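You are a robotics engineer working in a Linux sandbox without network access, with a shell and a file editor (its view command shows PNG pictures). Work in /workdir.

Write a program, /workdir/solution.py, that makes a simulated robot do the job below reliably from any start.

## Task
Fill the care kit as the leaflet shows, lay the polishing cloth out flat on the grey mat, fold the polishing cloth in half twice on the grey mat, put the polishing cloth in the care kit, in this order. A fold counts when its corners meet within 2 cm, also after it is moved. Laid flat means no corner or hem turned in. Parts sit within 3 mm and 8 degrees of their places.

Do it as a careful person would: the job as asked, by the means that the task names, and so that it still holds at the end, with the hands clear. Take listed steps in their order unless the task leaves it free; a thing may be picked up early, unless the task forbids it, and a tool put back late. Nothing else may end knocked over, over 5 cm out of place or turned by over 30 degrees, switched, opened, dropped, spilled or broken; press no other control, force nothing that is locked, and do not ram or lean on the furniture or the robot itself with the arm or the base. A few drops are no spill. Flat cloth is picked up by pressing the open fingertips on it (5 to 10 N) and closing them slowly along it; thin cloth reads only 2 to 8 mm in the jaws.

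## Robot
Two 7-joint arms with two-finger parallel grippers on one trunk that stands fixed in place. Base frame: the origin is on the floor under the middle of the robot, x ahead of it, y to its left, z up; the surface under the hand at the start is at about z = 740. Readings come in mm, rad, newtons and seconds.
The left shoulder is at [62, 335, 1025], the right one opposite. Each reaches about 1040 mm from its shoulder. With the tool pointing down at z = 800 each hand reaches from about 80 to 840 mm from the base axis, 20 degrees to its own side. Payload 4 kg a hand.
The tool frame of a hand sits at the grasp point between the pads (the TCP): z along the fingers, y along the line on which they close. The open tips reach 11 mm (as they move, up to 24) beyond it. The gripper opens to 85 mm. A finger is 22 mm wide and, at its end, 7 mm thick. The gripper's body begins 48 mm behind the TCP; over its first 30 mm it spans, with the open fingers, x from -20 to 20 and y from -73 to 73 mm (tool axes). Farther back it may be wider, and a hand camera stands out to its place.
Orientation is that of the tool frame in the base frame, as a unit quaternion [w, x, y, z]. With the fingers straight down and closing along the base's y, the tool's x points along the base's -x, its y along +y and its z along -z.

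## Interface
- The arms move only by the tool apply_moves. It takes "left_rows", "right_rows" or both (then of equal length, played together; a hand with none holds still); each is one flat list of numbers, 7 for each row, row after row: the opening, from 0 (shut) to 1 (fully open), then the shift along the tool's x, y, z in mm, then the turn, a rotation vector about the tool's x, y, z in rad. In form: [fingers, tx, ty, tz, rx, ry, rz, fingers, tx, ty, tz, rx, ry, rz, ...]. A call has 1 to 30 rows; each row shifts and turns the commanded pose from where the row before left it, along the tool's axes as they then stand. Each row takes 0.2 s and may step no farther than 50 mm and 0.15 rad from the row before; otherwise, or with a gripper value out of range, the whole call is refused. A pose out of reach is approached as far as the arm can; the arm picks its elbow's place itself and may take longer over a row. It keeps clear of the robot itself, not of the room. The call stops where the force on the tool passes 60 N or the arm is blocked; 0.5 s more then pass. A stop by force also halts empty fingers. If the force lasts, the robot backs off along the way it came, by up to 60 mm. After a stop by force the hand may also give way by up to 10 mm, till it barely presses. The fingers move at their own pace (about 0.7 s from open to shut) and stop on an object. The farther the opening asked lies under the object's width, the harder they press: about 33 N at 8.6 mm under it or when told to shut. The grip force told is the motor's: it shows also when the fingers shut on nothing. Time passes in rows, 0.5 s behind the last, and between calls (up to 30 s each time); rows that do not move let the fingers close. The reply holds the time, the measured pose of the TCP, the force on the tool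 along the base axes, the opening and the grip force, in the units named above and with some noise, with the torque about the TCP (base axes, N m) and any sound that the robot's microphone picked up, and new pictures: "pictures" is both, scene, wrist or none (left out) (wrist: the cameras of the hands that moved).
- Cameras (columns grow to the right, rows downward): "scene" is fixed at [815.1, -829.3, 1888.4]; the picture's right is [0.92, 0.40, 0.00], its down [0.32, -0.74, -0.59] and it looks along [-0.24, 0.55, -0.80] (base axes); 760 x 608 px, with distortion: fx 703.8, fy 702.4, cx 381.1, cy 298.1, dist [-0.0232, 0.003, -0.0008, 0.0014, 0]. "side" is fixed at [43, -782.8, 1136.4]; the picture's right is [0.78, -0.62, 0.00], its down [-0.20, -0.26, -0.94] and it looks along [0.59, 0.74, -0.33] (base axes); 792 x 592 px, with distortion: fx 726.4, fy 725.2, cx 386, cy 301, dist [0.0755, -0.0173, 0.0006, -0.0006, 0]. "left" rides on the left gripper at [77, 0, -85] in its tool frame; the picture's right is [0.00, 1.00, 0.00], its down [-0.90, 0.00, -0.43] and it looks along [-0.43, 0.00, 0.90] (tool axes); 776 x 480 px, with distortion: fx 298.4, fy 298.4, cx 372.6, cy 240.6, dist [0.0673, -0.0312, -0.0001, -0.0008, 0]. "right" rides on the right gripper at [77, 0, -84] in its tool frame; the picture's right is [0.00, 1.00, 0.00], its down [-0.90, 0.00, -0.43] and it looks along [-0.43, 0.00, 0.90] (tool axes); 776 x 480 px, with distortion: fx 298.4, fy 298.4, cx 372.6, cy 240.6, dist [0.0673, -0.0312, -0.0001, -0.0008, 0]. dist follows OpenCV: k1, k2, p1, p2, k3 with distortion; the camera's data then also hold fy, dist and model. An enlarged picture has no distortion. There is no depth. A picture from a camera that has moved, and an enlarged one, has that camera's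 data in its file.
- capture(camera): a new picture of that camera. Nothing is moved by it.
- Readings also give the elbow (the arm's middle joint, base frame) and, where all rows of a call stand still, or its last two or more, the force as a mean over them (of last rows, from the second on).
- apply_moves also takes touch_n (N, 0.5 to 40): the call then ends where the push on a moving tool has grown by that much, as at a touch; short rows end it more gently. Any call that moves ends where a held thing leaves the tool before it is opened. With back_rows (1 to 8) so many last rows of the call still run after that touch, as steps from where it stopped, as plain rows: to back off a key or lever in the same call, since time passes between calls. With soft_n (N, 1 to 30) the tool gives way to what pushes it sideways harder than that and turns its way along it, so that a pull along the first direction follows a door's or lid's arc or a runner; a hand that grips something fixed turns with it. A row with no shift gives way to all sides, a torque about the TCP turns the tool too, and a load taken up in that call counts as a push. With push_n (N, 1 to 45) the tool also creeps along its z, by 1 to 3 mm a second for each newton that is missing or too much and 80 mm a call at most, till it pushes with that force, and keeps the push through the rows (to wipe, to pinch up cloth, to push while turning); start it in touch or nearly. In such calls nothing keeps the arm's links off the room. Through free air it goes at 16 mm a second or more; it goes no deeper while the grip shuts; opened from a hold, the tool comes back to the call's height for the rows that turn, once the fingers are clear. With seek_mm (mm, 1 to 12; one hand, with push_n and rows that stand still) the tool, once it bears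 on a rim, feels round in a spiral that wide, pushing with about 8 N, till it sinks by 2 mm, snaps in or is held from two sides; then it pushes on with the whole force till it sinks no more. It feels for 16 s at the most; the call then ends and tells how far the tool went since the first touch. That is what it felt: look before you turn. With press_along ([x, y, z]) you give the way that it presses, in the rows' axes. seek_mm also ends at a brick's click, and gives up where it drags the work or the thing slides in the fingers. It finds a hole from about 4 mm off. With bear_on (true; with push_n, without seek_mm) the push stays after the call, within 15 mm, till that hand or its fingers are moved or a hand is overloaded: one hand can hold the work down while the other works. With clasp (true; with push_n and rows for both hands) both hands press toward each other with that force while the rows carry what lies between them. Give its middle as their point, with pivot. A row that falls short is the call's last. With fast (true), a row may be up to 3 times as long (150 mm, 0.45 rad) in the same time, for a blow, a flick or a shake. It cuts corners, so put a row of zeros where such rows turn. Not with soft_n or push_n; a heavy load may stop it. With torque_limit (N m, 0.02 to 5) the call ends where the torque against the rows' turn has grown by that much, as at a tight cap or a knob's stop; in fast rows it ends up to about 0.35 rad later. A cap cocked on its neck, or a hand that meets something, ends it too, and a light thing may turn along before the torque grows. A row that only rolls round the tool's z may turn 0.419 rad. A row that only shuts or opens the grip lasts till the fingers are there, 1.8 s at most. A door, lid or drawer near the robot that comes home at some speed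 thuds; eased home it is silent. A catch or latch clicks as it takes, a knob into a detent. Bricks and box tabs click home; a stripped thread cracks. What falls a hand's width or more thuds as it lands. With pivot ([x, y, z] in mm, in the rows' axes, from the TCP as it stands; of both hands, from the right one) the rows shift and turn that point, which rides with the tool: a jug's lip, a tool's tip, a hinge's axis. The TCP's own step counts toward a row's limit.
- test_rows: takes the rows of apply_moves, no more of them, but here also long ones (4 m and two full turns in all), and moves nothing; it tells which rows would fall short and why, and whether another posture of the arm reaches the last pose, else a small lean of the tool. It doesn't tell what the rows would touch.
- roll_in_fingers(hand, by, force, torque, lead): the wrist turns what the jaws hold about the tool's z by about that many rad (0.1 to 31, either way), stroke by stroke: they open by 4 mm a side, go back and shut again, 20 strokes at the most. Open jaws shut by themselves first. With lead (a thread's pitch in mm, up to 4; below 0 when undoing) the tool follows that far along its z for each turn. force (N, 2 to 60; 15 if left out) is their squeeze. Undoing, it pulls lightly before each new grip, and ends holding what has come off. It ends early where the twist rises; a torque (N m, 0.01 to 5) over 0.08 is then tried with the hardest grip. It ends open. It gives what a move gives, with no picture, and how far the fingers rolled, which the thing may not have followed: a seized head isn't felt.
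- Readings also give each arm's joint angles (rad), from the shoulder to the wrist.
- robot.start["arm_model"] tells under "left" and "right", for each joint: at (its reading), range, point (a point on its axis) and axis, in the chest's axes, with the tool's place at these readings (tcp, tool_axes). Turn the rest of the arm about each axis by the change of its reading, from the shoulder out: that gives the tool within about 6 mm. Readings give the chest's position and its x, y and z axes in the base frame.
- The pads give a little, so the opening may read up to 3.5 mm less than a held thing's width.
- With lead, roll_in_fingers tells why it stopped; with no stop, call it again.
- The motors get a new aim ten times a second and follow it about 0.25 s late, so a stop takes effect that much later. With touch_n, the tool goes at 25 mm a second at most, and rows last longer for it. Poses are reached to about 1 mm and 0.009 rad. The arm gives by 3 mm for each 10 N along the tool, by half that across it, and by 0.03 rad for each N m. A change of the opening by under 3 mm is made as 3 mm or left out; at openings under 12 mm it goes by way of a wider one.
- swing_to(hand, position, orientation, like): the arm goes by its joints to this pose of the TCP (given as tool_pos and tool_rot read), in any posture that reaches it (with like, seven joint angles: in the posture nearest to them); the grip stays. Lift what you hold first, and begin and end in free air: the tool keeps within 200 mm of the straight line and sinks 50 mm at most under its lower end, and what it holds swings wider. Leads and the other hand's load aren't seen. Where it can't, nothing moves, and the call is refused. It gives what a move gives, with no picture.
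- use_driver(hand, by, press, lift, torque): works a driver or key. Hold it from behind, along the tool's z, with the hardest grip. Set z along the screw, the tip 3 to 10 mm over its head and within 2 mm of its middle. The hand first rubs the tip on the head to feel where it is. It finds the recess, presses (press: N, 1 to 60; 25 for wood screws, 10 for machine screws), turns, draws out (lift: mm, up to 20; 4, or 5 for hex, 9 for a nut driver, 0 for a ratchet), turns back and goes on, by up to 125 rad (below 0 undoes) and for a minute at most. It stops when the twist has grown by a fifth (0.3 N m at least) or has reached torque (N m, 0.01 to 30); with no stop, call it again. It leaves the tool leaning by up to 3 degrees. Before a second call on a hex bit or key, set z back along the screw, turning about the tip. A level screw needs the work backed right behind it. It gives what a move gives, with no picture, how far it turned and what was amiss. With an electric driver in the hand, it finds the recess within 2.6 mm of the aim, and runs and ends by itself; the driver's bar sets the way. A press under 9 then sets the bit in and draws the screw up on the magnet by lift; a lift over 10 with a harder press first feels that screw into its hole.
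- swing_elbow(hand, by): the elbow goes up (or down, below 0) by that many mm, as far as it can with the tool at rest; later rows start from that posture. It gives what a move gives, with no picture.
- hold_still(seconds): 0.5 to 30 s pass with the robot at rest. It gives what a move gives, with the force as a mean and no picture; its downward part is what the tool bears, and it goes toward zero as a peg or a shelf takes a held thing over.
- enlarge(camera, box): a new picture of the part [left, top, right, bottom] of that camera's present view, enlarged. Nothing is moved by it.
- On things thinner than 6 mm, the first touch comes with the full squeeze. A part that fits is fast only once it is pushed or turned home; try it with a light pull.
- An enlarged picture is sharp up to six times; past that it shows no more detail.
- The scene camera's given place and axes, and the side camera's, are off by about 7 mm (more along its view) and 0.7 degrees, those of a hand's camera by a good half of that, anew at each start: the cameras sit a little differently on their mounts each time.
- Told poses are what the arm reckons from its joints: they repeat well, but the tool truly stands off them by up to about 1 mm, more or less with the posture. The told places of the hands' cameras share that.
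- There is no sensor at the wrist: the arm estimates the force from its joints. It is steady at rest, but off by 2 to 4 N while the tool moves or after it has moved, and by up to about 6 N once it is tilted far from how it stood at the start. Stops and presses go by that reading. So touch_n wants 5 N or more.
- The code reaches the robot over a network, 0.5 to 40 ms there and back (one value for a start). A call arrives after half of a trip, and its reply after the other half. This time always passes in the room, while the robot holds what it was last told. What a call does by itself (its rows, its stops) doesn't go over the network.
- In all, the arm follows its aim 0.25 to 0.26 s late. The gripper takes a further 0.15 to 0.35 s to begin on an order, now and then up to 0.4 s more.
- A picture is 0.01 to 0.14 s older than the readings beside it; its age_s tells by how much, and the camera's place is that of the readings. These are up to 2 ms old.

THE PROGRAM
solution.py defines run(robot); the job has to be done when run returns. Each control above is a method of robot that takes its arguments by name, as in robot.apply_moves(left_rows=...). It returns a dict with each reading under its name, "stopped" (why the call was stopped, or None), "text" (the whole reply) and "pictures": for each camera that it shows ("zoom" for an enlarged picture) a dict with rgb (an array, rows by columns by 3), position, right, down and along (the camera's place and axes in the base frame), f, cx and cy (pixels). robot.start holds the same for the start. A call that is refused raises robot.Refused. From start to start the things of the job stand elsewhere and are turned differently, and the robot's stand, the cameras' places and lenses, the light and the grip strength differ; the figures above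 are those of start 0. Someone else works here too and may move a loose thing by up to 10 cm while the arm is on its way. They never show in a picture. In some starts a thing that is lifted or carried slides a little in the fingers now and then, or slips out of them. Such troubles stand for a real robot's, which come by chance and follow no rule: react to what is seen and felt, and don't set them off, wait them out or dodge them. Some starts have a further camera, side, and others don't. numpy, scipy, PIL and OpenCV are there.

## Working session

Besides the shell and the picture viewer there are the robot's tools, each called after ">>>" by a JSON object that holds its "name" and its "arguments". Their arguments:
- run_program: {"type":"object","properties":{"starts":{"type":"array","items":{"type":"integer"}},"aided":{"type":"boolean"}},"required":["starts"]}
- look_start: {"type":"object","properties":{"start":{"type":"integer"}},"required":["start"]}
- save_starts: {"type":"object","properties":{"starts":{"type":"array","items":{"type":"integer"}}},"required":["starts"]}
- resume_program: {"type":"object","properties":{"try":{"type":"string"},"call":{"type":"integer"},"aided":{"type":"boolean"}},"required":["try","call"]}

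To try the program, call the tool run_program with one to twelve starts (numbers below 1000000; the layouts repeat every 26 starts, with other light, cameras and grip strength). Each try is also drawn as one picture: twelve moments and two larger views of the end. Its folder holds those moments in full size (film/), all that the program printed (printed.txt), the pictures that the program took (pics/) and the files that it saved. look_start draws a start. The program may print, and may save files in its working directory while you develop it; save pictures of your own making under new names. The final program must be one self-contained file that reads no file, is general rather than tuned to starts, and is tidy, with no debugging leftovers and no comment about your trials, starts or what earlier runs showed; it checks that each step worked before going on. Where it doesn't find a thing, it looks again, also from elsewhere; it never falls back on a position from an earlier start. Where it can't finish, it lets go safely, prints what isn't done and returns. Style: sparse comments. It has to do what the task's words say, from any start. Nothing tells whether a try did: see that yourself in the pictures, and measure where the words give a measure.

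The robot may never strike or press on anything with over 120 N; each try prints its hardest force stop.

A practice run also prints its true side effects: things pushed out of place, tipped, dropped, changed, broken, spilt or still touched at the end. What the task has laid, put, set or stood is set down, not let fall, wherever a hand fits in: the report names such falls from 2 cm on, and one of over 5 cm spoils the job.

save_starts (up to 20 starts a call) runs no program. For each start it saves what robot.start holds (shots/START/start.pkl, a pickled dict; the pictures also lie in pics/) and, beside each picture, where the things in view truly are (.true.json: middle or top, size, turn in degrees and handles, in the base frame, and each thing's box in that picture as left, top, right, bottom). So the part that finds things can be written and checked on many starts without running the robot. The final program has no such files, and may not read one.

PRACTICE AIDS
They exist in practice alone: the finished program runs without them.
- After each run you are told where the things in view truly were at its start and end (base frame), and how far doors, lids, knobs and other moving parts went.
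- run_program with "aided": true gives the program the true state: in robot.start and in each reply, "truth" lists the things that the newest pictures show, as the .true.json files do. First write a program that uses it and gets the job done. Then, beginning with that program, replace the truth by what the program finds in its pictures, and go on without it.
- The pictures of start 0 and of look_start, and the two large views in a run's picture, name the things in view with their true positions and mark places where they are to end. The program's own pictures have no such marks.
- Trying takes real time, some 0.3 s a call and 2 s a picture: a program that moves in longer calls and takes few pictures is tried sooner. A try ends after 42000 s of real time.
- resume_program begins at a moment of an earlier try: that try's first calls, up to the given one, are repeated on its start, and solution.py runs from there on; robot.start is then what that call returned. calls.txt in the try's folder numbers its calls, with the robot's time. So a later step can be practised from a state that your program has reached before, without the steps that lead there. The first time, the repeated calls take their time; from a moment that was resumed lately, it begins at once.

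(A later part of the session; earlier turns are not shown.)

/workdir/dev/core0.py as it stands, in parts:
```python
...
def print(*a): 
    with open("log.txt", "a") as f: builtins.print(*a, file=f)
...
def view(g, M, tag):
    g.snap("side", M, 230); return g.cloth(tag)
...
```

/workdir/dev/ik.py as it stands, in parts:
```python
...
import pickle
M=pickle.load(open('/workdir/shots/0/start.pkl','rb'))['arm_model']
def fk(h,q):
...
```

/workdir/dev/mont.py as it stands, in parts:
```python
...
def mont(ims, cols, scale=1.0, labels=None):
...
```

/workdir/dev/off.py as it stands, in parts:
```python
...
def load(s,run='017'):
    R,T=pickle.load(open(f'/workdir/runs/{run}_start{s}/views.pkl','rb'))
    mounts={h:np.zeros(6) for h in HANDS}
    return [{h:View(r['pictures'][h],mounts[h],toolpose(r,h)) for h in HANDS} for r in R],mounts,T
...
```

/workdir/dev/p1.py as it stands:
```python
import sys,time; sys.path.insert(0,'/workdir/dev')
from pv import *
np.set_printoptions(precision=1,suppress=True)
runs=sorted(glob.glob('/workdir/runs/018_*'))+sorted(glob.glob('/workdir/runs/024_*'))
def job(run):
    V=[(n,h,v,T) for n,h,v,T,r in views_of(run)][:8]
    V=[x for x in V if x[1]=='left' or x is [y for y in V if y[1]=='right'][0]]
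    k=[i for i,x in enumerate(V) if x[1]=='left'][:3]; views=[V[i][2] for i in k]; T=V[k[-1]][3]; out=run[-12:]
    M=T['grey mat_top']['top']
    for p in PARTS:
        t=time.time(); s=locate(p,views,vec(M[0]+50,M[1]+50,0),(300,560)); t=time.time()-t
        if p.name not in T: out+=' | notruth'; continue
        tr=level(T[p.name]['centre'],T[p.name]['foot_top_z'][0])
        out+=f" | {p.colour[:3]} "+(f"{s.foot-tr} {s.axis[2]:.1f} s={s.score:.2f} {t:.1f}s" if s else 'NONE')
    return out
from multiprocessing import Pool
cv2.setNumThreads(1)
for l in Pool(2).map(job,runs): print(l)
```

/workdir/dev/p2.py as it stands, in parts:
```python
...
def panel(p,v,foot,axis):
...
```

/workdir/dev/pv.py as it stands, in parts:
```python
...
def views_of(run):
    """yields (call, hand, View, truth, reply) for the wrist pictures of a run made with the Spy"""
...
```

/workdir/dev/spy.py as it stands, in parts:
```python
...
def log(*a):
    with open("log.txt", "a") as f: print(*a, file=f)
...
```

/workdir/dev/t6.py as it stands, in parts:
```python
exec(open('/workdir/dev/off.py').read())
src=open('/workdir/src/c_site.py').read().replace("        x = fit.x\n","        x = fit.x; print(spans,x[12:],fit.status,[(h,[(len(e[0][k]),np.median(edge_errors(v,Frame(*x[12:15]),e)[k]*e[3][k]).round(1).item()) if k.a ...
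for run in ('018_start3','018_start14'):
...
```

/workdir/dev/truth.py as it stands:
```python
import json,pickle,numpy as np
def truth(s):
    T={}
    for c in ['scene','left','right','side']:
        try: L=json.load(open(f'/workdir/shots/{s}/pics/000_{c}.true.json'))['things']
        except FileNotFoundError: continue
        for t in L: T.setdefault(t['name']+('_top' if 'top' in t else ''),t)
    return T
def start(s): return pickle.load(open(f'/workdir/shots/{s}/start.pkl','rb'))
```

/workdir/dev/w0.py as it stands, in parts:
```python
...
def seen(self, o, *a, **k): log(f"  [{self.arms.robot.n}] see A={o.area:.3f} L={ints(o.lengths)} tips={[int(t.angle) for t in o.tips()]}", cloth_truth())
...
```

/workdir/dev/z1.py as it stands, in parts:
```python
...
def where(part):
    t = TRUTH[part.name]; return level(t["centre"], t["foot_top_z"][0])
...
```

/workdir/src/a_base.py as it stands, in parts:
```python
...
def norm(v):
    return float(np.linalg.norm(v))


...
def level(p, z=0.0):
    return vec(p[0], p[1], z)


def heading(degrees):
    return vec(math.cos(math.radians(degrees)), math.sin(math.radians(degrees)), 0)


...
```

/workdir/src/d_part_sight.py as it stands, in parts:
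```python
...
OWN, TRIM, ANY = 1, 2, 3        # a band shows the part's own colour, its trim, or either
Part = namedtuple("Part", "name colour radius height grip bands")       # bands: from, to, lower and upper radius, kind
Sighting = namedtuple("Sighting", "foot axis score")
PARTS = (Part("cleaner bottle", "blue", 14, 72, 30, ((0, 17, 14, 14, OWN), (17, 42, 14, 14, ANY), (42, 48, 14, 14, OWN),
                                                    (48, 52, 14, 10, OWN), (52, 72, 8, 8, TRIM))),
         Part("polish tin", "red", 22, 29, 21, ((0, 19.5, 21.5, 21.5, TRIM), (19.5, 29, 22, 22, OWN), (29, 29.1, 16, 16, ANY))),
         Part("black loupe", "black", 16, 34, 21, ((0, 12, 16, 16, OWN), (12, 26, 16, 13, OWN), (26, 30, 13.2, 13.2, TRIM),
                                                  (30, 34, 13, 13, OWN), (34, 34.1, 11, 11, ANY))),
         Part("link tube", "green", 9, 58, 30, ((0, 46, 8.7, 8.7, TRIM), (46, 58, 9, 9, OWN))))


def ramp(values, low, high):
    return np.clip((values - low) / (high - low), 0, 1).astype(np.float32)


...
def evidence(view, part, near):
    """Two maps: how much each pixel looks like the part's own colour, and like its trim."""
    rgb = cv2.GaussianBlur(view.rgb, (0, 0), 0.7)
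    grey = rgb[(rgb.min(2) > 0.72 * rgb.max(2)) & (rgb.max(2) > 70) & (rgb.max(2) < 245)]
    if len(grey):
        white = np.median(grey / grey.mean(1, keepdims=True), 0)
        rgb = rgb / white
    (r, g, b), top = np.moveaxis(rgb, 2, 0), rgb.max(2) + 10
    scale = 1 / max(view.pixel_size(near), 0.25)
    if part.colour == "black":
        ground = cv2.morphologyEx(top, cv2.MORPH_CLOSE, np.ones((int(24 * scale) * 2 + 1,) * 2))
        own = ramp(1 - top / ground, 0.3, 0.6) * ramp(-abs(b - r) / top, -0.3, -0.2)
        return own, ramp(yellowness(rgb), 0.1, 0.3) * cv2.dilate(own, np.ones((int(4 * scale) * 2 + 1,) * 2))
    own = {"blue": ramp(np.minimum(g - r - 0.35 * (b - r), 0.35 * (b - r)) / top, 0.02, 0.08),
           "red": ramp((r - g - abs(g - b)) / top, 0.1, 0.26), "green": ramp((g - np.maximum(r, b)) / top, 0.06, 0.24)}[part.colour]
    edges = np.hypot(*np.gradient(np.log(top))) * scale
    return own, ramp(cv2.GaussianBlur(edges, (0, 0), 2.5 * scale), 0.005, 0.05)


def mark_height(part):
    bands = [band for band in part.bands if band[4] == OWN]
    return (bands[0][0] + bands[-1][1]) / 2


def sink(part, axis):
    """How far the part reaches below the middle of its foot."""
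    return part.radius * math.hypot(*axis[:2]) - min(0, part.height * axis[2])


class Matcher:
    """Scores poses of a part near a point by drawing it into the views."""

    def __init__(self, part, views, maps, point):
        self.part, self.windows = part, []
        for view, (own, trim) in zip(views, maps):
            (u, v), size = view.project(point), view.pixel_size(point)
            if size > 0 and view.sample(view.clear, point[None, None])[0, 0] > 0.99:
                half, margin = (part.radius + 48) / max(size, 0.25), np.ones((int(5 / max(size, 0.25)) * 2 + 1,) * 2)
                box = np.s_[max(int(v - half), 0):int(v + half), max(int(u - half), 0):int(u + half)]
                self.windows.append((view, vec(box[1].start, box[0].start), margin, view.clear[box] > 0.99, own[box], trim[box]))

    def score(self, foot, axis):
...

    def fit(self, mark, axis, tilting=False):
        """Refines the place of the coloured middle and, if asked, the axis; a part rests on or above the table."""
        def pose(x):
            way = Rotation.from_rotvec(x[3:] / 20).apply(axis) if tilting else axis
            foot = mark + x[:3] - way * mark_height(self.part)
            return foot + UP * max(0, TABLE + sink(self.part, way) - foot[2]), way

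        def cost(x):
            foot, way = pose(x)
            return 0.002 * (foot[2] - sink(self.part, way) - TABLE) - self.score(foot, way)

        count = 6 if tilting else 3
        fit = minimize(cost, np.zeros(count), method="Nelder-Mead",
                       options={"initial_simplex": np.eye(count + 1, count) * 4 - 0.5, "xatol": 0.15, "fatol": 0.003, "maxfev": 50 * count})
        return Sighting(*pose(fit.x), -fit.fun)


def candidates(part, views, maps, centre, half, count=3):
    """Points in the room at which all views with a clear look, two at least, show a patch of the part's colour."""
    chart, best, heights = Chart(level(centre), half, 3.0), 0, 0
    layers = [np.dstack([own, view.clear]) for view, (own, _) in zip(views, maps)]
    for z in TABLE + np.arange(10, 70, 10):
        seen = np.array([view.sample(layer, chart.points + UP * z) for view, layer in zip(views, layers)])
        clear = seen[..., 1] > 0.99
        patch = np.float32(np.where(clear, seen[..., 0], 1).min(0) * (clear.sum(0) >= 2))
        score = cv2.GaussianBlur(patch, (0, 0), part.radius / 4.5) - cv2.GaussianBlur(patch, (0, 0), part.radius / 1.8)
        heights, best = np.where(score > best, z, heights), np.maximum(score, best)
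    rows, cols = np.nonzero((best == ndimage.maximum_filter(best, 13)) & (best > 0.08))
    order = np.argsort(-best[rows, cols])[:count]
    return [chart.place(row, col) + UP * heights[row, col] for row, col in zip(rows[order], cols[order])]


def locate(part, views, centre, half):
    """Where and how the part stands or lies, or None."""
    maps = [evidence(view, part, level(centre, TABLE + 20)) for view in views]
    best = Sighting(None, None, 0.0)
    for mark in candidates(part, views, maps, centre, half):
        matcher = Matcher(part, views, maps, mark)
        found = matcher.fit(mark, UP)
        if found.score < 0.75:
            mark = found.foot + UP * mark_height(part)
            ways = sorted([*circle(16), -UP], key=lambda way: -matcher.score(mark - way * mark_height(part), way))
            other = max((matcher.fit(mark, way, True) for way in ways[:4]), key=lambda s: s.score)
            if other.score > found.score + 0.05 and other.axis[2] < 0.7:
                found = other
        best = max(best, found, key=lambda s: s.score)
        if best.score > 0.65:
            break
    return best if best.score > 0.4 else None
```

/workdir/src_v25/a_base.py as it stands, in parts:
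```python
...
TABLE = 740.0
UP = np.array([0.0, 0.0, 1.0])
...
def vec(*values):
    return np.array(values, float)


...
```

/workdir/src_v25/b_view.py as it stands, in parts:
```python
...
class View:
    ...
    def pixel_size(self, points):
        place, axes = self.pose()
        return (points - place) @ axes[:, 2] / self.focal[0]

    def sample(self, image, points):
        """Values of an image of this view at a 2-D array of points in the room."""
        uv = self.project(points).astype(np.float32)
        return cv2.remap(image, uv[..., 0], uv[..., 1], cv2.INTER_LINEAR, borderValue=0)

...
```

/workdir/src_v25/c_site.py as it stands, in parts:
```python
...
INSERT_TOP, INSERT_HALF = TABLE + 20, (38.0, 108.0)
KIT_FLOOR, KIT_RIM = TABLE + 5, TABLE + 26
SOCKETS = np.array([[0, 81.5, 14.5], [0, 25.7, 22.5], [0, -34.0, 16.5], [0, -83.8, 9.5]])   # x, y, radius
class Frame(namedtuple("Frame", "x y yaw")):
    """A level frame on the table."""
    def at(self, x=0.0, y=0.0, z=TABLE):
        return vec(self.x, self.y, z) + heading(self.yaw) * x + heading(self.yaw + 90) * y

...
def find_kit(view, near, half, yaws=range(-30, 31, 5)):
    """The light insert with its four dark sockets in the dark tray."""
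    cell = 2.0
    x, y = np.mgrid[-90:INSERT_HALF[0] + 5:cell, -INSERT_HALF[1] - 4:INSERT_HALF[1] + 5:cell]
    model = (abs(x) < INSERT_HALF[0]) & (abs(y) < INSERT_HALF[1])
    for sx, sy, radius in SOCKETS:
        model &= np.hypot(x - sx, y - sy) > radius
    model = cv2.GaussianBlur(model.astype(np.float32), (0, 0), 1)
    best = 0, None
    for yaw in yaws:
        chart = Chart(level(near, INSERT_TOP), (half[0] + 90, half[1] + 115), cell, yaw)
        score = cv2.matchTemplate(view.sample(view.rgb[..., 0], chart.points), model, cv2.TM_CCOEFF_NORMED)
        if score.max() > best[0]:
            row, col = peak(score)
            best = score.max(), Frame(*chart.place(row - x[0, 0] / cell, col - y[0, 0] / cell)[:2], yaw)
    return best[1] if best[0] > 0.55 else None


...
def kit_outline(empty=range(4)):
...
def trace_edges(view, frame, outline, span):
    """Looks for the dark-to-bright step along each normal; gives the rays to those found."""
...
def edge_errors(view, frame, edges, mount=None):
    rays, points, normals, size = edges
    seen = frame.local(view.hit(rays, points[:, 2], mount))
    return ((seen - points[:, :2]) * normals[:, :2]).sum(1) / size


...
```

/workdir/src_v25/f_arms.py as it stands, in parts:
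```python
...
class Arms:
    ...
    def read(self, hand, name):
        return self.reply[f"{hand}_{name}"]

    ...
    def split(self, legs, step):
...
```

View /workdir/view/m.png

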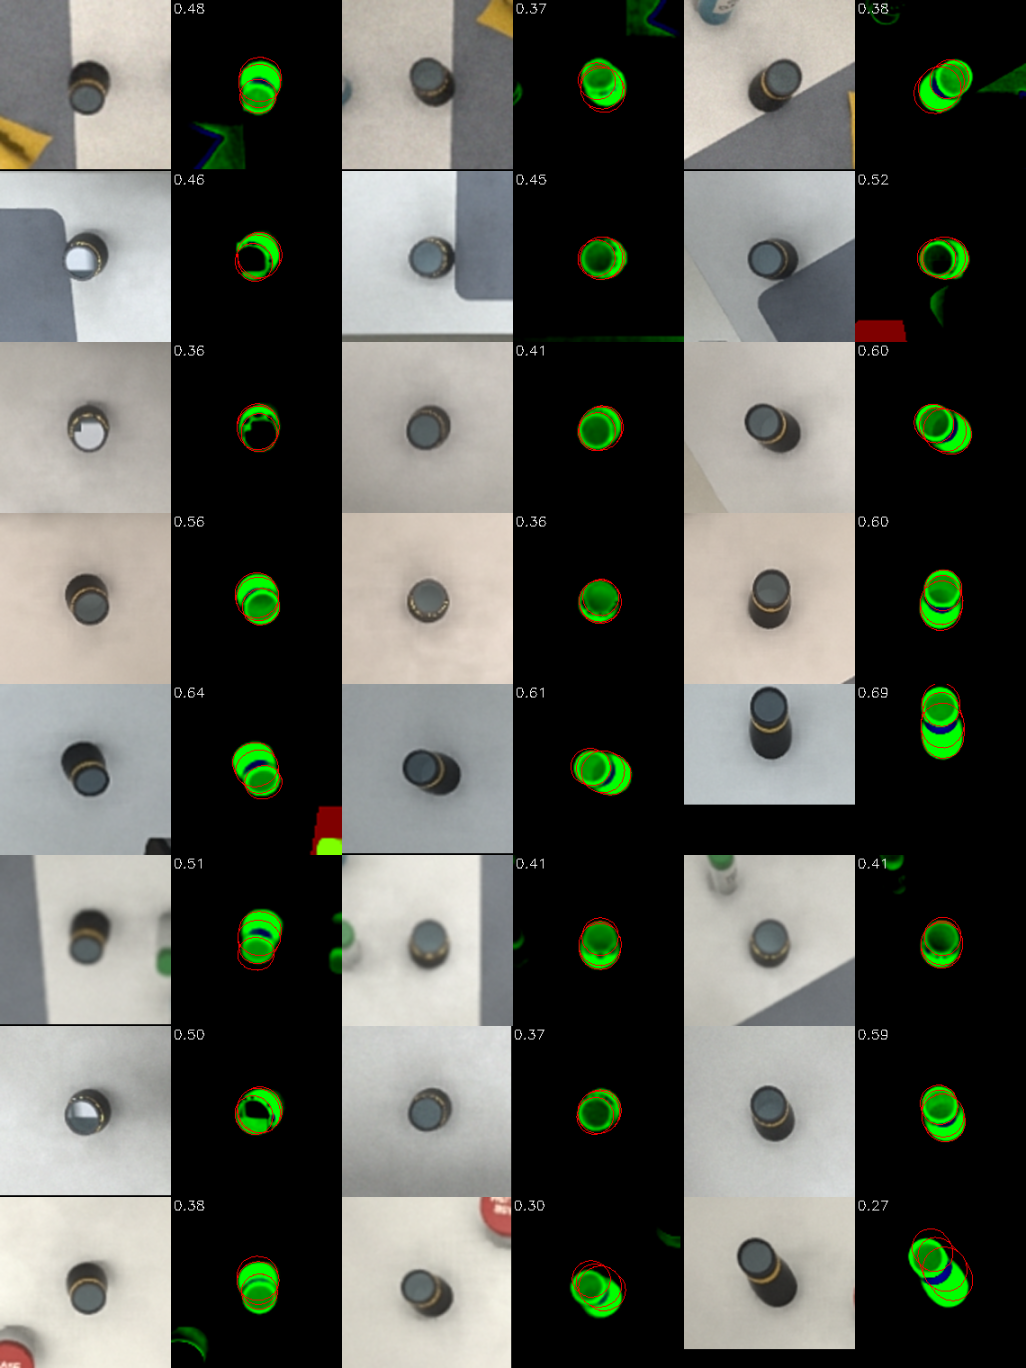

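```bash
cd /workdir; python - <<'E'
s=open('src/d_part_sight.py').read()
s=s.replace('ramp(1 - top / ground, 0.3, 0.6)','ramp(1 - top / ground, 0.2, 0.45)')
s=s.replace('''    layers = [np.dstack([own, view.clear]) for view, (own, _) in zip(views, maps)]
''','''    holes = [np.ones((int(11 / max(view.pixel_size(level(centre, TABLE)), 0.5)) * 2 + 1,) * 2) for view in views]
    layers = [np.dstack([cv2.morphologyEx(own, cv2.MORPH_CLOSE, hole), view.clear]) for view, (own, _), hole in zip(views, maps, holes)]
''')
s=s.replace("count=3):","count=5):")
open('src/d_part_sight.py','w').write(s)
E
sed -i 's/vec(M\[0\]+50,M\[1\]+50,0),(300,560)/vec(M[0]+50,M[1]+370,0),(290,220)/' dev/p1.py;  OMP_NUM_THREADS=1 python dev/p1.py | cut -c1-250
```

```text
s/018_start0 | blu [-0.3 -1.4  0.3] 1.0 s=0.77 0.6s | red [-0.9 -1.4  0. ] 1.0 s=0.80 0.6s | bla [-2.  -1.2  0. ] 1.0 s=0.71 1.0s | gre [-0.4 -1.9  0. ] 1.0 s=0.77 0.5s
s/018_start1 | blu [-0.5 -1.1  1.9] 1.0 s=0.74 1.0s | red [-0.8 -1.1  0. ] 1.0 s=0.70 0.8s | bla [-0.4 -0.9  0. ] 1.0 s=0.63 2.2s | gre [-0.5 -1.2  0. ] 1.0 s=0.70 0.8s
/018_start11 | blu [2.6 1.8 0. ] 1.0 s=0.74 1.1s | red [1.4 0.5 0. ] 1.0 s=0.78 0.6s | bla [ 1.1 -0.2  0. ] 1.0 s=0.70 1.2s | gre [ 1. -0.  0.] 1.0 s=0.74 1.0s
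/018_start14 | blu [5.6 0.1 0. ] 1.0 s=0.76 0.6s | red [5.  0.3 0. ] 1.0 s=0.77 0.5s | bla [ 3.7 -1.   0. ] 1.0 s=0.68 1.1s | gre [3.5 1.5 0. ] 1.0 s=0.76 0.6s
/018_start19 | blu [ 0.3 -1.2  0. ] 1.0 s=0.80 0.6s | red [-0.6 -0.7  0. ] 1.0 s=0.83 0.6s | bla [-0.1 -1.6  0. ] 1.0 s=0.65 3.3s | gre [ 0.3 -0.1  0. ] 1.0 s=0.80 0.5s
s/018_start2 | blu [-1.2 -0.7  0. ] 1.0 s=0.76 0.5s | red [-1.1 -0.9  0. ] 1.0 s=0.81 0.4s | bla [-2. -1.  0.] 1.0 s=0.72 0.8s | gre [-0.5 -0.6  0. ] 1.0 s=0.73 1.0s
s/018_start3 | blu [-1.1  1.9  0. ] 1.0 s=0.56 1.0s | red [-4.6  0.4  0. ] 1.0 s=0.53 1.1s | bla [ -5.8 -13.   18.1] -0.1 s=0.52 2.0s | gre [-2.1  1.6  0. ] 1.0 s=0.62 1.0s
s/018_start5 | blu [-0.2  0.   0. ] 1.0 s=0.78 0.6s | red [0.9 0.2 0. ] 1.0 s=0.83 0.6s | bla [0.9 0.8 0. ] 1.0 s=0.73 1.1s | gre [1.  0.6 0. ] 1.0 s=0.71 1.0s
s/018_start6 | blu [1.5 2.3 0. ] 1.0 s=0.78 0.6s | red [-0.2  0.8  0. ] 1.0 s=0.74 1.3s | bla [0.7 0.9 0. ] 1.0 s=0.66 1.2s | gre [0.6 0.9 0. ] 1.0 s=0.74 0.8s
s/018_start7 | blu [ 0.3 -0.4  1.8] 1.0 s=0.76 0.6s | red [-0.1  0.7  0. ] 1.0 s=0.85 0.6s | bla [-0.   1.4  0. ] 1.0 s=0.68 1.0s | gre [0.3 0.7 0. ] 1.0 s=0.78 0.4s
024_start156 | blu [-0.  -1.2  0. ] 1.0 s=0.74 0.9s | red [-1.3 -1.1  0. ] 1.0 s=0.72 0.8s | bla [-0.8 -0.5  0. ] 1.0 s=0.71 0.8s | gre [-0.5 -1.5  0. ] 1.0 s=0.75 0.6s
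024_start157 | blu [-0.4  0.8  0. ] 1.0 s=0.72 0.9s | red [-1.9 -1.2  0. ] 1.0 s=0.71 0.8s | bla [-1.2  0.7  0. ] 1.0 s=0.63 1.8s | gre [-1.7 -0.6  0. ] 1.0 s=0.65 0.8s
024_start158 | blu [1.2 0.5 0. ] 1.0 s=0.73 0.8s | red [ 0.8 -0.   0. ] 1.0 s=0.80 0.4s | bla [ 0.7 -0.2  0. ] 1.0 s=0.71 0.8s | gre [1.6 0.3 0. ] 1.0 s=0.71 0.7s
024_start159 | blu [3.  1.5 0. ] 1.0 s=0.76 0.4s | red [ 1.1 -0.3  0. ] 1.0 s=0.82 0.4s | bla [ 2.8 -1.1  0. ] 1.0 s=0.71 0.8s | gre [ 0.7 -0.3  0. ] 1.0 s=0.82 0.4s
024_start160 | blu [-1.2  1.1  0. ] 1.0 s=0.76 0.5s | red [-2.4  1.5  0. ] 1.0 s=0.81 0.5s | bla [-2.3  1.1  0. ] 1.0 s=0.66 0.8s | gre [-2.2  1.4  0. ] 1.0 s=0.72 0.7s
024_start161 | blu [-0.4 -1.3  2.2] 1.0 s=0.76 0.6s | red [-1.  -1.1  0. ] 1.0 s=0.84 0.6s | bla [-1.2 -0.5  0. ] 1.0 s=0.73 1.2s | gre [ 0.1 -1.1  0. ] 1.0 s=0.69 0.9s
024_start162 | blu [ 0.7 -0.7  0.2] 1.0 s=0.78 0.6s | red [-0.1 -0.3  0. ] 1.0 s=0.73 1.2s | bla [ 0.5 -0.6  0. ] 1.0 s=0.66 0.8s | gre [-0.2 -1.3  0. ] 1.0 s=0.76 0.4s
024_start164 | blu [-1.1  1.6  0. ] 1.0 s=0.68 0.8s | red [-1.8  0.7  0. ] 1.0 s=0.77 0.4s | bla [-2.   1.5  0. ] 1.0 s=0.67 0.8s | gre [-1.9 -0.2  0. ] 1.0 s=0.68 0.8s
024_start167 | blu [1.  0.5 0. ] 1.0 s=0.73 0.8s | red [ 0.5 -0.5  0. ] 1.0 s=0.75 0.4s | bla [-0.4 -0.4  0. ] 1.0 s=0.71 0.7s | gre [-0.1 -0.7  0. ] 1.0 s=0.72 0.7s
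024_start171 | blu [0.8 0.6 1.3] 1.0 s=0.76 0.4s | red [ 0.5 -0.1  0. ] 1.0 s=0.81 0.4s | bla [0.7 0.1 0. ] 1.0 s=0.65 0.8s | gre [0.7 0.2 0. ] 1.0 s=0.77 0.4s
024_start175 | blu [-2.  -0.7  0. ] 1.0 s=0.79 0.5s | red [-3.1 -0.4  0. ] 1.0 s=0.82 0.5s | bla [-2.2 -2.3  0. ] 1.0 s=0.66 0.9s | gre [-2.8 -0.4  0. ] 1.0 s=0.76 0.4s
024_start178 | blu [-0.  -0.4  0. ] 1.0 s=0.69 0.8s | red [-2.8 -1.2  0. ] 1.0 s=0.77 0.4s | bla [-1.3 -0.2  0. ] 1.0 s=0.64 1.7s | gre [ 0.3 -0.1  0. ] 1.0 s=0.62 0.7s
```

```bash
cd /workdir; cat > dev/p4.py <<'E'
import sys,time; sys.path.insert(0,'/workdir/dev')
from p2 import *
np.set_printoptions(precision=1,suppress=True)
ims=[]; res={p.name:[] for p in PARTS}
for run in sorted(glob.glob('runs/018_*')):
    for n,h,v,T,r in views_of(run):
        if h!='right' or r['right_finger_force']<10: continue
        tcp=vec(*r['right_tool_pos'])
        for p in PARTS:
            if p.name in T and norm(level(T[p.name]['centre'])-level(tcp))<20:
                c=vec(*T[p.name]['centre']); foot=c-UP*p.height/2; mark=foot+UP*mark_height(p)
                M=Matcher(p,[v],[evidence(v,p,mark)],mark); s=M.fit(mark+vec(2,-2,1),UP)
                print(run[-7:],p.colour[:3],'z=%.0f'%foot[2],s.foot-foot,'%.2f'%s.score, 'at truth %.2f'%M.score(foot,UP))
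                if run.endswith(('t2','t6')): ims.append(panel(p,v,s.foot,UP))
cv2.imwrite('view/m.png',mont([i for i in ims if i is not None],4))
E
python dev/p4.py | sort -k2,2 -k3,3 | cut -c1-80
```

```text
_start2 bla z=762 [-0.5  1.1  1. ] 0.67 at truth 0.62
_start5 bla z=762 [ 3.1  4.5 14.2] 0.66 at truth 0.42
_start6 bla z=762 [  2.6   5.  -19. ] 0.58 at truth 0.43
_start3 bla z=765 [  5.7   0.7 -25. ] 0.45 at truth 0.33
_start5 bla z=809 [-0.2  1.3 -0. ] 0.35 at truth 0.31
_start6 bla z=809 [ 14.   18.2 -16.5] 0.24 at truth 0.00
_start2 bla z=810 [11.5 12.9 -7.8] 0.25 at truth -0.02
_start3 bla z=812 [0.  0.5 4.2] 0.17 at truth 0.30
_start5 blu z=759 [-0.   0.3  0.4] 0.81 at truth 0.84
_start6 blu z=761 [-0.4  0.4  1.1] 0.84 at truth 0.83
_start3 blu z=763 [-0.3 -0.9 -1.3] 0.85 at truth 0.81
_start2 blu z=764 [-0.4  0.3  0.8] 0.83 at truth 0.84
_start5 blu z=806 [-0.   1.2 -1. ] 0.78 at truth 0.80
_start6 blu z=809 [-0.7  0.2  1.8] 0.75 at truth 0.83
_start2 blu z=811 [0.3 0.6 0.8] 0.72 at truth 0.80
_start3 blu z=811 [-0.1 -0.7  0.6] 0.74 at truth 0.81
_start2 gre z=760 [-1.6 -1.1 -9.6] 0.93 at truth 0.91
_start6 gre z=764 [-2.2 -1.  -6.6] 0.87 at truth 0.82
_start3 gre z=769 [-1.5 -1.7 -8.4] 0.93 at truth 0.93
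_start2 gre z=782 [-1.4 -0.  -5.5] 0.90 at truth 0.93
_start6 gre z=786 [-2.   0.1 -2.9] 0.78 at truth 0.80
_start3 gre z=791 [-0.8 -0.8 -5.6] 0.87 at truth 0.93
_start3 red z=758 [-0.3 -0.5 -0. ] 0.77 at truth 0.76
_start6 red z=758 [-0.2  0.5  1.8] 0.76 at truth 0.76
_start5 red z=764 [-0.5  1.3 -1.1] 0.78 at truth 0.72
_start3 red z=804 [ 0.3 -0.5 -0.1] 0.70 at truth 0.80
_start6 red z=806 [-1.   0.5  0.3] 0.69 at truth 0.76
_start5 red z=812 [ 0.1  1.1 -0.4] 0.69 at truth 0.74
```

View /workdir/view/m.png

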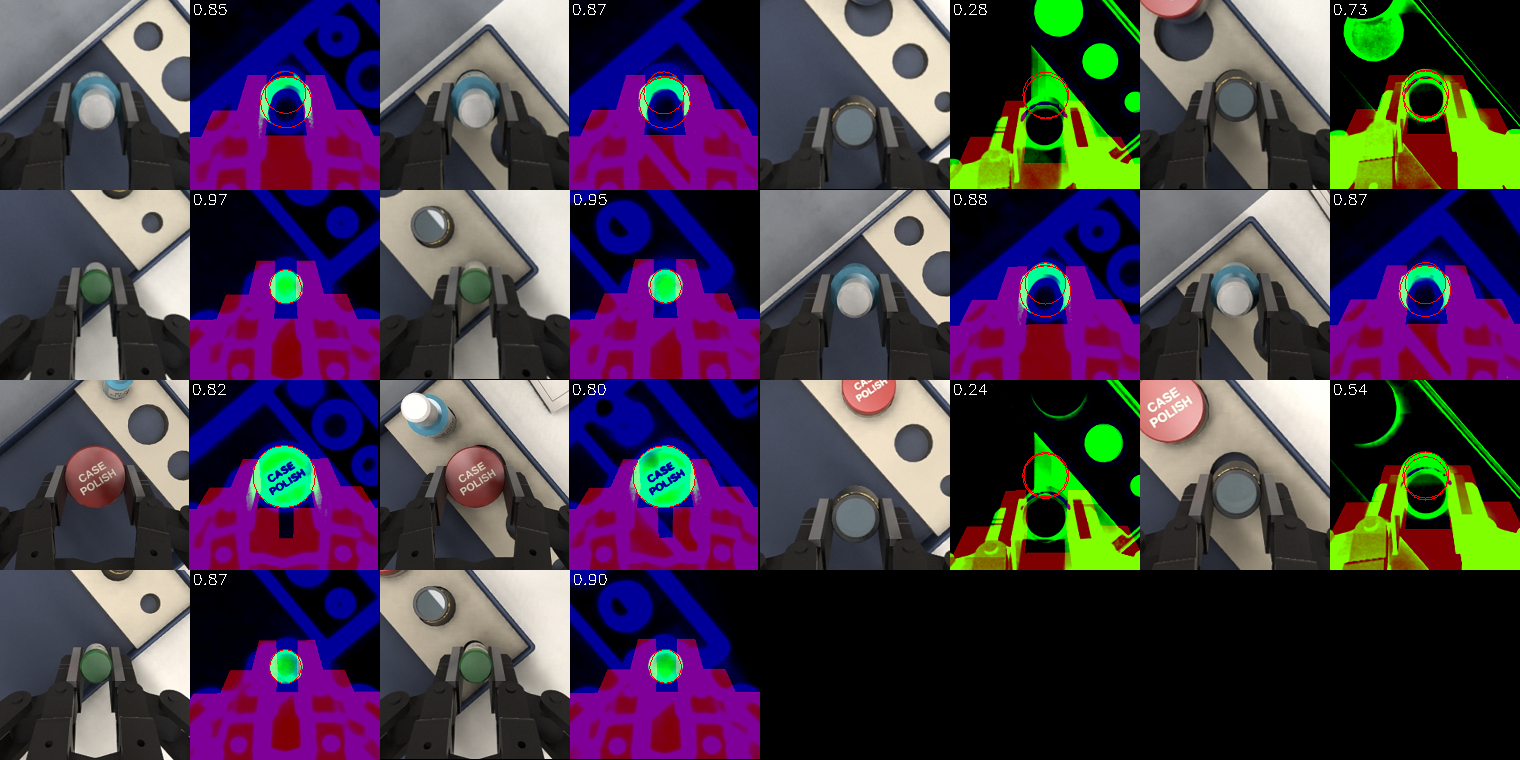

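```bash
cd /workdir; python - <<'E'
import sys,glob,pickle; sys.path.insert(0,'dev')
from truth import *
L={}
for s in range(40):
    T=truth(s)
    if 'care kit leaflet' in T: L[s%26]=T['care kit leaflet']
for d in glob.glob('runs/0[12]*_start*'):
    s=int(d.split('start')[1])%26
    if s in L: continue
    fs=sorted(glob.glob(d+'/r*.pkl'))
    if fs:
        try:
            r,T=pickle.load(open(fs[-1],'rb'))
            if 'care kit leaflet' in T: L[s]=T['care kit leaflet']
        except Exception as e: pass
for s in sorted(L):
    T=truth(s); l=L[s]; m=T['grey mat_top']['top']; a=np.radians(l['yaw']); u=np.array([np.cos(a),np.sin(a)]); v=np.array([-u[1],u[0]]); c=np.array(l['centre'][:2])
    ds=[]
    for n in('cleaner bottle','polish tin','black loupe','link tube'):
        d=np.array(T[n]['centre'][:2])-c; ds.append(int(np.hypot(max(0,abs(d@u)-210),max(0,abs(d@v)-96))))
    fl=c-u*210-v*96; fr=c+u*210-v*96
    print(s,'yaw',l['yaw'],'front-left',(fl-m[:2]).round(),'front-right',(fr-m[:2]).round(),ds)
E
```

```text
0 yaw -89.0 front-left [169. 199.] front-right [ 177. -221.] [131, 229, 150, 282]
1 yaw -90.0 front-left [209. 137.] front-right [ 209. -283.] [255, 337, 276, 307]
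2 yaw -78.0 front-left [170. 220.] front-right [ 258. -190.] [315, 183, 140, 265]
3 yaw -92.0 front-left [168. 229.] front-right [ 154. -191.] [163, 229, 314, 123]
4 yaw -79.0 front-left [166.  18.] front-right [ 246. -394.] [311, 250, 279, 408]
5 yaw -83.0 front-left [159. 116.] front-right [ 210. -301.] [360, 153, 299, 335]
6 yaw -96.0 front-left [222. 120.] front-right [ 179. -298.] [319, 316, 418, 249]
7 yaw -87.0 front-left [176.  11.] front-right [ 198. -409.] [409, 435, 324, 253]
8 yaw -92.0 front-left [167. 174.] front-right [ 153. -246.] [322, 224, 148, 360]
9 yaw -91.0 front-left [205.  76.] front-right [ 197. -344.] [297, 158, 372, 247]
10 yaw -99.0 front-left [232. 129.] front-right [ 166. -285.] [286, 131, 339, 178]
11 yaw -80.0 front-left [174.  99.] front-right [ 247. -314.] [354, 293, 173, 229]
13 yaw -96.0 front-left [206.  69.] front-right [ 163. -349.] [476, 277, 440, 420]
14 yaw -93.0 front-left [192.  46.] front-right [ 170. -374.] [281, 476, 215, 423]
15 yaw -76.0 front-left [158. 204.] front-right [ 260. -204.] [117, 113, 247, 143]
16 yaw -94.0 front-left [199. 138.] front-right [ 170. -281.] [290, 287, 289, 205]
18 yaw -87.0 front-left [229. 115.] front-right [ 251. -305.] [412, 266, 388, 328]
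19 yaw -93.0 front-left [203. 141.] front-right [ 181. -279.] [462, 242, 377, 318]
21 yaw -88.0 front-left [168. 114.] front-right [ 182. -306.] [262, 159, 113, 314]
22 yaw -100.0 front-left [259. 140.] front-right [ 186. -273.] [447, 272, 329, 389]
24 yaw -95.0 front-left [188. 272.] front-right [ 151. -147.] [378, 275, 143, 298]
```

```bash
cd /workdir; grep -h MOVED runs/018*/log.txt | head; python - <<'E'
import sys; sys.path.insert(0,'dev')
from truth import *
m=start(0)['arm_model']['right']
print([j['range'] for j in (m['joints'] if isinstance(m,dict) and 'joints' in m else m)] if True else 0)
s=open('src/d_part_sight.py').read()
s=s.replace("def __init__(self, part, views, maps, point):","def __init__(self, part, views, maps, point, border=5):")
s=s.replace("np.ones((int(5 / max(size, 0.25)) * 2 + 1,) * 2)","np.ones((int(border / max(size, 0.25)) * 2 + 1,) * 2)")
old=s[s.index("    def fit(self"):s.index("def candidates")]
new='''    def fit(self, mark, axis, freedom=3):
        """Refines the coloured middle's x and y, then z, then the axis; a part rests on or above the table."""
        def pose(x):
            x = np.pad(x, (0, 6 - freedom))
            way = Rotation.from_rotvec(x[3:] / 20).apply(axis)
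            foot = mark + x[:3] - way * mark_height(self.part)
            return foot + UP * max(0, TABLE + sink(self.part, way) - foot[2]), way

        def cost(x):
            foot, way = pose(x)
            return 0.002 * (foot[2] - sink(self.part, way) - TABLE) - self.score(foot, way)

        fit = minimize(cost, np.zeros(freedom), method="Nelder-Mead", options={
            "initial_simplex": np.eye(freedom + 1, freedom) * 4 - 0.5, "xatol": 0.15, "fatol": 0.003, "maxfev": 50 * freedom})
        return Sighting(*pose(fit.x), -fit.fun)


'''
s=s.replace(old,new).replace("matcher.fit(mark, way, True)","matcher.fit(mark, way, 6)")
s=s.replace('''        clear = seen[..., 1] > 0.99
        patch = np.float32(np.where(clear, seen[..., 0], 1).min(0) * (clear.sum(0) >= 2))
''','''        patch = np.sort(seen[..., 0] * (seen[..., 1] > 0.99), 0)[-2]
''').replace('"""Points in the room at which all views with a clear look, two at least, show a patch of the part\'s colour."""','"""Points in the room at which two views or more show a patch of the part\'s colour."""')
s=s.replace('''           "red": ramp((r - g - abs(g - b)) / top, 0.1, 0.26), "green": ramp((g - np.maximum(r, b)) / top, 0.06, 0.24)}[part.colour]''','''           "red": ramp((r - g - abs(g - b)) / top, 0.1, 0.26), "green": ramp((g - np.maximum(r, b)) / top, 0.06, 0.24),
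           "grey": ramp(np.log(np.minimum(top, b + 10)), 3.4, 5)}[part.colour]''')
s=s.replace('''(46, 58, 9, 9, OWN))))
''','''(46, 58, 9, 9, OWN))))
LENS = Part("lens", "grey", 11, 34, 21, ((34, 34.1, 11, 11, OWN),))
''')
s=s.rstrip()+'''


def foot_in_hand(part, view, foot, ahead):
    """Where the held part's foot is, near where it is due; the black loupe is told from the fingers by its lens."""
    model = LENS if part.colour == "black" else part
    rise = UP * mark_height(model)
    matcher = Matcher(model, [view], [evidence(view, model, foot + rise)], foot + rise, 2)
    start = max((foot + ahead * shift for shift in range(-12, 13)), key=lambda place: matcher.score(place, UP))
    return matcher.fit(start + rise, UP, 2).foot


def is_seated(part, views, foot):
    """The part stands upright in the socket whose floor is at the foot."""
    depth = INSERT_TOP - KIT_FLOOR
    model = part._replace(bands=[(max(band[0], depth), *band[1:]) for band in part.bands if band[1] > depth])
    mark = foot + UP * mark_height(model)
    found = Matcher(model, views, [evidence(view, model, mark) for view in views], mark, 3).fit(mark, UP)
    return found.score > 0.4 and norm(level(found.foot - foot)) < 4.5 and found.foot[2] < foot[2] + 6


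'''
open('src/d_part_sight.py','w').write(s)

s=open('src/c_site.py').read()
s=s.replace("view.sample(view.rgb[..., 0], chart.points), model","view.sample(view.rgb[..., :2].min(2), chart.points), model")
s=s.rstrip()+'''


def track_kit(views, kit, empty):
    """The kit is loose: finds it anew near its last place, by the insert and the sockets that are empty."""
    found = find_kit(views[0], kit.at(), (130, 130), kit.yaw + np.arange(-24, 25, 4))
    if found is None:
        return None
    for span in (6, 3, 2):
        traces = [(view, trace_edges(view, found, kit_outline(empty), span)) for view in views]
        start = vec(*found)

        def errors(x):
            return np.concatenate([edge_errors(view, Frame(*x), edges) for view, edges in traces] + [(x - start) / 3])

        found = Frame(*least_squares(errors, start, loss="cauchy", f_scale=span / 3).x)
    return found


'''
open('src/c_site.py','w').write(s)
E
cat > dev/p4.py <<'E'
import sys,time; sys.path.insert(0,'/workdir/dev')
from p2 import *
np.set_printoptions(precision=1,suppress=True)
for run in sorted(glob.glob('runs/018_*')):
    for n,h,v,T,r in views_of(run):
        if h!='right' or r['right_finger_force']<10: continue
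        tcp=vec(*r['right_tool_pos']); K=T['care kit']; a=K['yaw']+90; kt=Frame(*(vec(*K['centre'])+heading(a)*112)[:2],a)
        for i,p in enumerate(PARTS):
            if p.name in T and norm(level(T[p.name]['centre'])-level(tcp))<20:
                c=vec(*T[p.name]['centre']); foot=c-UP*p.height/2
                f=foot_in_hand(p,v,foot+heading(50)*5,heading(50)); t=time.time(); k=track_kit([v],Frame(kt.x+30,kt.y-40,3),range(i,4)); t=time.time()-t
                print(run[-7:],p.colour[:3],'z=%.0f'%foot[2],f-foot,'kit',None if k is None else k.at(0,SOCKETS[i,1])-kt.at(0,SOCKETS[i,1]),'%.1f'%t)
E
python dev/p4.py | sort -k2,2 -k3,3 | cut -c1-100
```

```text
Traceback (most recent call last):
  File "<stdin>", line 4, in <module>
TypeError: string indices must be integers, not 'str'
Traceback (most recent call last):
  File "/workdir/dev/p4.py", line 11, in <module>
    f=foot_in_hand(p,v,foot+heading(50)*5,heading(50)); t=time.time(); k=track_kit([v],Frame(kt.x+30,kt.y-40,3),range(i,4)); t=time.time()-t
      ^^^^^^^^^^^^
NameError: name 'foot_in_hand' is not defined
```

```bash
cd /workdir; python - <<'E'
import sys; sys.path.insert(0,'dev')
from truth import *
print(str(start(0)['arm_model']['right'])[:900])
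s=open('src/d_part_sight.py').read()
s=s.replace("def __init__(self, part, views, maps, point):","def __init__(self, part, views, maps, point, border=5):")
s=s.replace("np.ones((int(5 / max(size, 0.25)) * 2 + 1,) * 2)","np.ones((int(border / max(size, 0.25)) * 2 + 1,) * 2)")
old=s[s.index("    def fit(self"):s.index("def candidates")]
new='''    def fit(self, mark, axis, freedom=3):
        """Refines the coloured middle's x and y, then z, then the axis; a part rests on or above the table."""
        def pose(x):
            x = np.pad(x, (0, 6 - freedom))
            way = Rotation.from_rotvec(x[3:] / 20).apply(axis)
            foot = mark + x[:3] - way * mark_height(self.part)
            return foot + UP * max(0, TABLE + sink(self.part, way) - foot[2]), way

        def cost(x):
            foot, way = pose(x)
            return 0.002 * (foot[2] - sink(self.part, way) - TABLE) - self.score(foot, way)

        fit = minimize(cost, np.zeros(freedom), method="Nelder-Mead", options={
            "initial_simplex": np.eye(freedom + 1, freedom) * 4 - 0.5, "xatol": 0.15, "fatol": 0.003, "maxfev": 50 * freedom})
        return Sighting(*pose(fit.x), -fit.fun)


'''
s=s.replace(old,new).replace("matcher.fit(mark, way, True)","matcher.fit(mark, way, 6)")
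s=s.replace('''        clear = seen[..., 1] > 0.99
        patch = np.float32(np.where(clear, seen[..., 0], 1).min(0) * (clear.sum(0) >= 2))
''','''        patch = np.sort(seen[..., 0] * (seen[..., 1] > 0.99), 0)[-2]
''').replace('"""Points in the room at which all views with a clear look, two at least, show a patch of the part\'s colour."""','"""Points in the room at which two views or more show a patch of the part\'s colour."""')
s=s.replace('''           "red": ramp((r - g - abs(g - b)) / top, 0.1, 0.26), "green": ramp((g - np.maximum(r, b)) / top, 0.06, 0.24)}[part.colour]''','''           "red": ramp((r - g - abs(g - b)) / top, 0.1, 0.26), "green": ramp((g - np.maximum(r, b)) / top, 0.06, 0.24),
           "grey": ramp(np.log(np.minimum(top, b + 10)), 3.4, 5)}[part.colour]''')
s=s.replace('''(46, 58, 9, 9, OWN))))
''','''(46, 58, 9, 9, OWN))))
LENS = Part("lens", "grey", 11, 34, 21, ((34, 34.1, 11, 11, OWN),))
''')
s=s.rstrip()+'''


def foot_in_hand(part, view, foot, ahead):
    """Where the held part's foot is, near where it is due; the black loupe is told from the fingers by its lens."""
    model = LENS if part.colour == "black" else part
    rise = UP * mark_height(model)
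    matcher = Matcher(model, [view], [evidence(view, model, foot + rise)], foot + rise, 2)
    start = max((foot + ahead * shift for shift in range(-12, 13)), key=lambda place: matcher.score(place, UP))
    return matcher.fit(start + rise, UP, 2).foot


def is_seated(part, views, foot):
    """The part stands upright in the socket whose floor is at the foot."""
    depth = INSERT_TOP - KIT_FLOOR
    model = part._replace(bands=[(max(band[0], depth), *band[1:]) for band in part.bands if band[1] > depth])
    mark = foot + UP * mark_height(model)
    found = Matcher(model, views, [evidence(view, model, mark) for view in views], mark, 3).fit(mark, UP)
    return found.score > 0.4 and norm(level(found.foot - foot)) < 4.5 and found.foot[2] < foot[2] + 6


'''
open('src/d_part_sight.py','w').write(s)

s=open('src/c_site.py').read()
s=s.replace("view.sample(view.rgb[..., 0], chart.points), model","view.sample(view.rgb[..., :2].min(2), chart.points), model")
s=s.rstrip()+'''


def track_kit(views, kit, empty):
    """The kit is loose: finds it anew near its last place, by the insert and the sockets that are empty."""
    found = find_kit(views[0], kit.at(), (130, 130), kit.yaw + np.arange(-24, 25, 4))
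    if found is None:
        return None
    for span in (6, 3, 2):
        traces = [(view, trace_edges(view, found, kit_outline(empty), span)) for view in views]
        start = vec(*found)

        def errors(x):
            return np.concatenate([edge_errors(view, Frame(*x), edges) for view, edges in traces] + [(x - start) / 3])

        found = Frame(*least_squares(errors, start, loss="cauchy", f_scale=span / 3).x)
    return found


'''
open('src/c_site.py','w').write(s)
E
python dev/p4.py | sort -k2,2 -k3,3 | cut -c1-100
```

```text
{'at': [-0.16301, 0.56357, -0.79692, 1.44758, 0.40631, 1.29992, 2.47907], 'range': [[-3.05433, 3.05433], [-2.19911, 2.19911], [-3.05433, 3.05433], [0.03491, 2.53073], [-3.05433, 3.05433], [-2.04204, 2.04204], [-3.05433, 3.05433]], 'point': [[60.0, -330.0, -128.4], [59.1, -335.3, 0.0], [169.0, -359.8, 177.8], [276.8, -373.1, 358.1], [431.8, -244.1, 305.0], [512.1, -181.0, 276.7], [512.0, -180.6, 109.3]], 'axis': [[0.0, 0.0, 1.0], [0.1623, 0.9867, 0.0], [-0.5271, 0.0867, -0.8453], [-0.4831, 0.7878, 0.3821], [-0.7586, -0.5945, 0.2666], [-0.6166, 0.7873, 0.0012], [0.0, -0.0015, 1.0]], 'slides': [False, False, False, False, False, False, False], 'tcp': [512.0, -180.4, -32.8], 'tool_axes': [[-1.0, -0.0019, 0.0], [-0.0019, 1.0, 0.0015], [0.0, 0.0015, -1.0]]}
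_start2 bla z=762 [-0.5  1.5  0. ] kit [  90.3 -120.5    0. ] 0.4
_start5 bla z=762 [-0.3  1.7  0. ] kit [ 80.9 -95.9   0. ] 0.4
_start6 bla z=762 [-0.8  1.1  0. ] kit [  82.8 -128.2    0. ] 0.4
_start3 bla z=765 [0.6 0.5 0. ] kit [ 80.1 -96.2   0. ] 0.3
_start5 bla z=809 [0.4 2.4 0. ] kit [-0.5  2.3  0. ] 0.4
_start6 bla z=809 [-0.7  1.5  0. ] kit [-0.3  0.9  0. ] 0.4
_start2 bla z=810 [0.2 1.7 0. ] kit [0.2 1.5 0. ] 0.4
_start3 bla z=812 [-0.   1.3  0. ] kit [-0.5  0.7  0. ] 0.3
_start5 blu z=759 [-0.2  0.2  0. ] kit [80.4 16.6  0. ] 0.4
_start6 blu z=761 [-0.8  0.1  0. ] kit [ 69.4 -31.8   0. ] 0.4
_start3 blu z=763 [-0.2 -1.2  0. ] kit [ 78.5 -16.3   0. ] 0.4
_start2 blu z=764 [-0.4  0.3  0. ] kit [ 77.7 -28.5   0. ] 0.4
_start5 blu z=806 [0.  1.3 0. ] kit [-0.7  1.8  0. ] 0.3
_start6 blu z=809 [-0.9  0.1  0. ] kit [-0.5  0.8  0. ] 0.4
_start2 blu z=811 [0.3 0.5 0. ] kit [-0.3  0.8  0. ] 0.4
_start3 blu z=811 [-0.2 -0.9  0. ] kit [-0.4  0.4  0. ] 0.3
_start2 gre z=760 [-0.3  0.3  0. ] kit [ 0.  -3.4  0. ] 0.3
_start6 gre z=764 [-1.3 -0.1  0. ] kit [-0.7  0.8  0. ] 0.3
_start3 gre z=769 [ 0.1 -0.6  0. ] kit [ 0.1 -0.2  0. ] 0.4
_start2 gre z=782 [-0.8  1.   0. ] kit [-0.3  1.2  0. ] 0.4
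_start6 gre z=786 [-1.7  0.6  0. ] kit [ -0.6 -62.4   0. ] 0.4
_start3 gre z=791 [ 0.2 -0.2  0. ] kit [ -0.5 -64.4   0. ] 0.3
_start3 red z=758 [-0.4 -0.5  0. ] kit [ 81.3 -21.9   0. ] 0.4
_start6 red z=758 [-0.4  0.3  0. ] kit [ 80.6 -40.1   0. ] 0.4
_start5 red z=764 [-0.2  1.4  0. ] kit [ 80.4 -20.2   0. ] 0.4
_start3 red z=804 [ 0.3 -0.5  0. ] kit [-0.2  0.2  0. ] 0.3
_start6 red z=806 [-0.9  0.3  0. ] kit [-0.4  0.5  0. ] 0.4
_start5 red z=812 [0.2 1.1 0. ] kit [-0.8  1.3  0. ] 0.4
```

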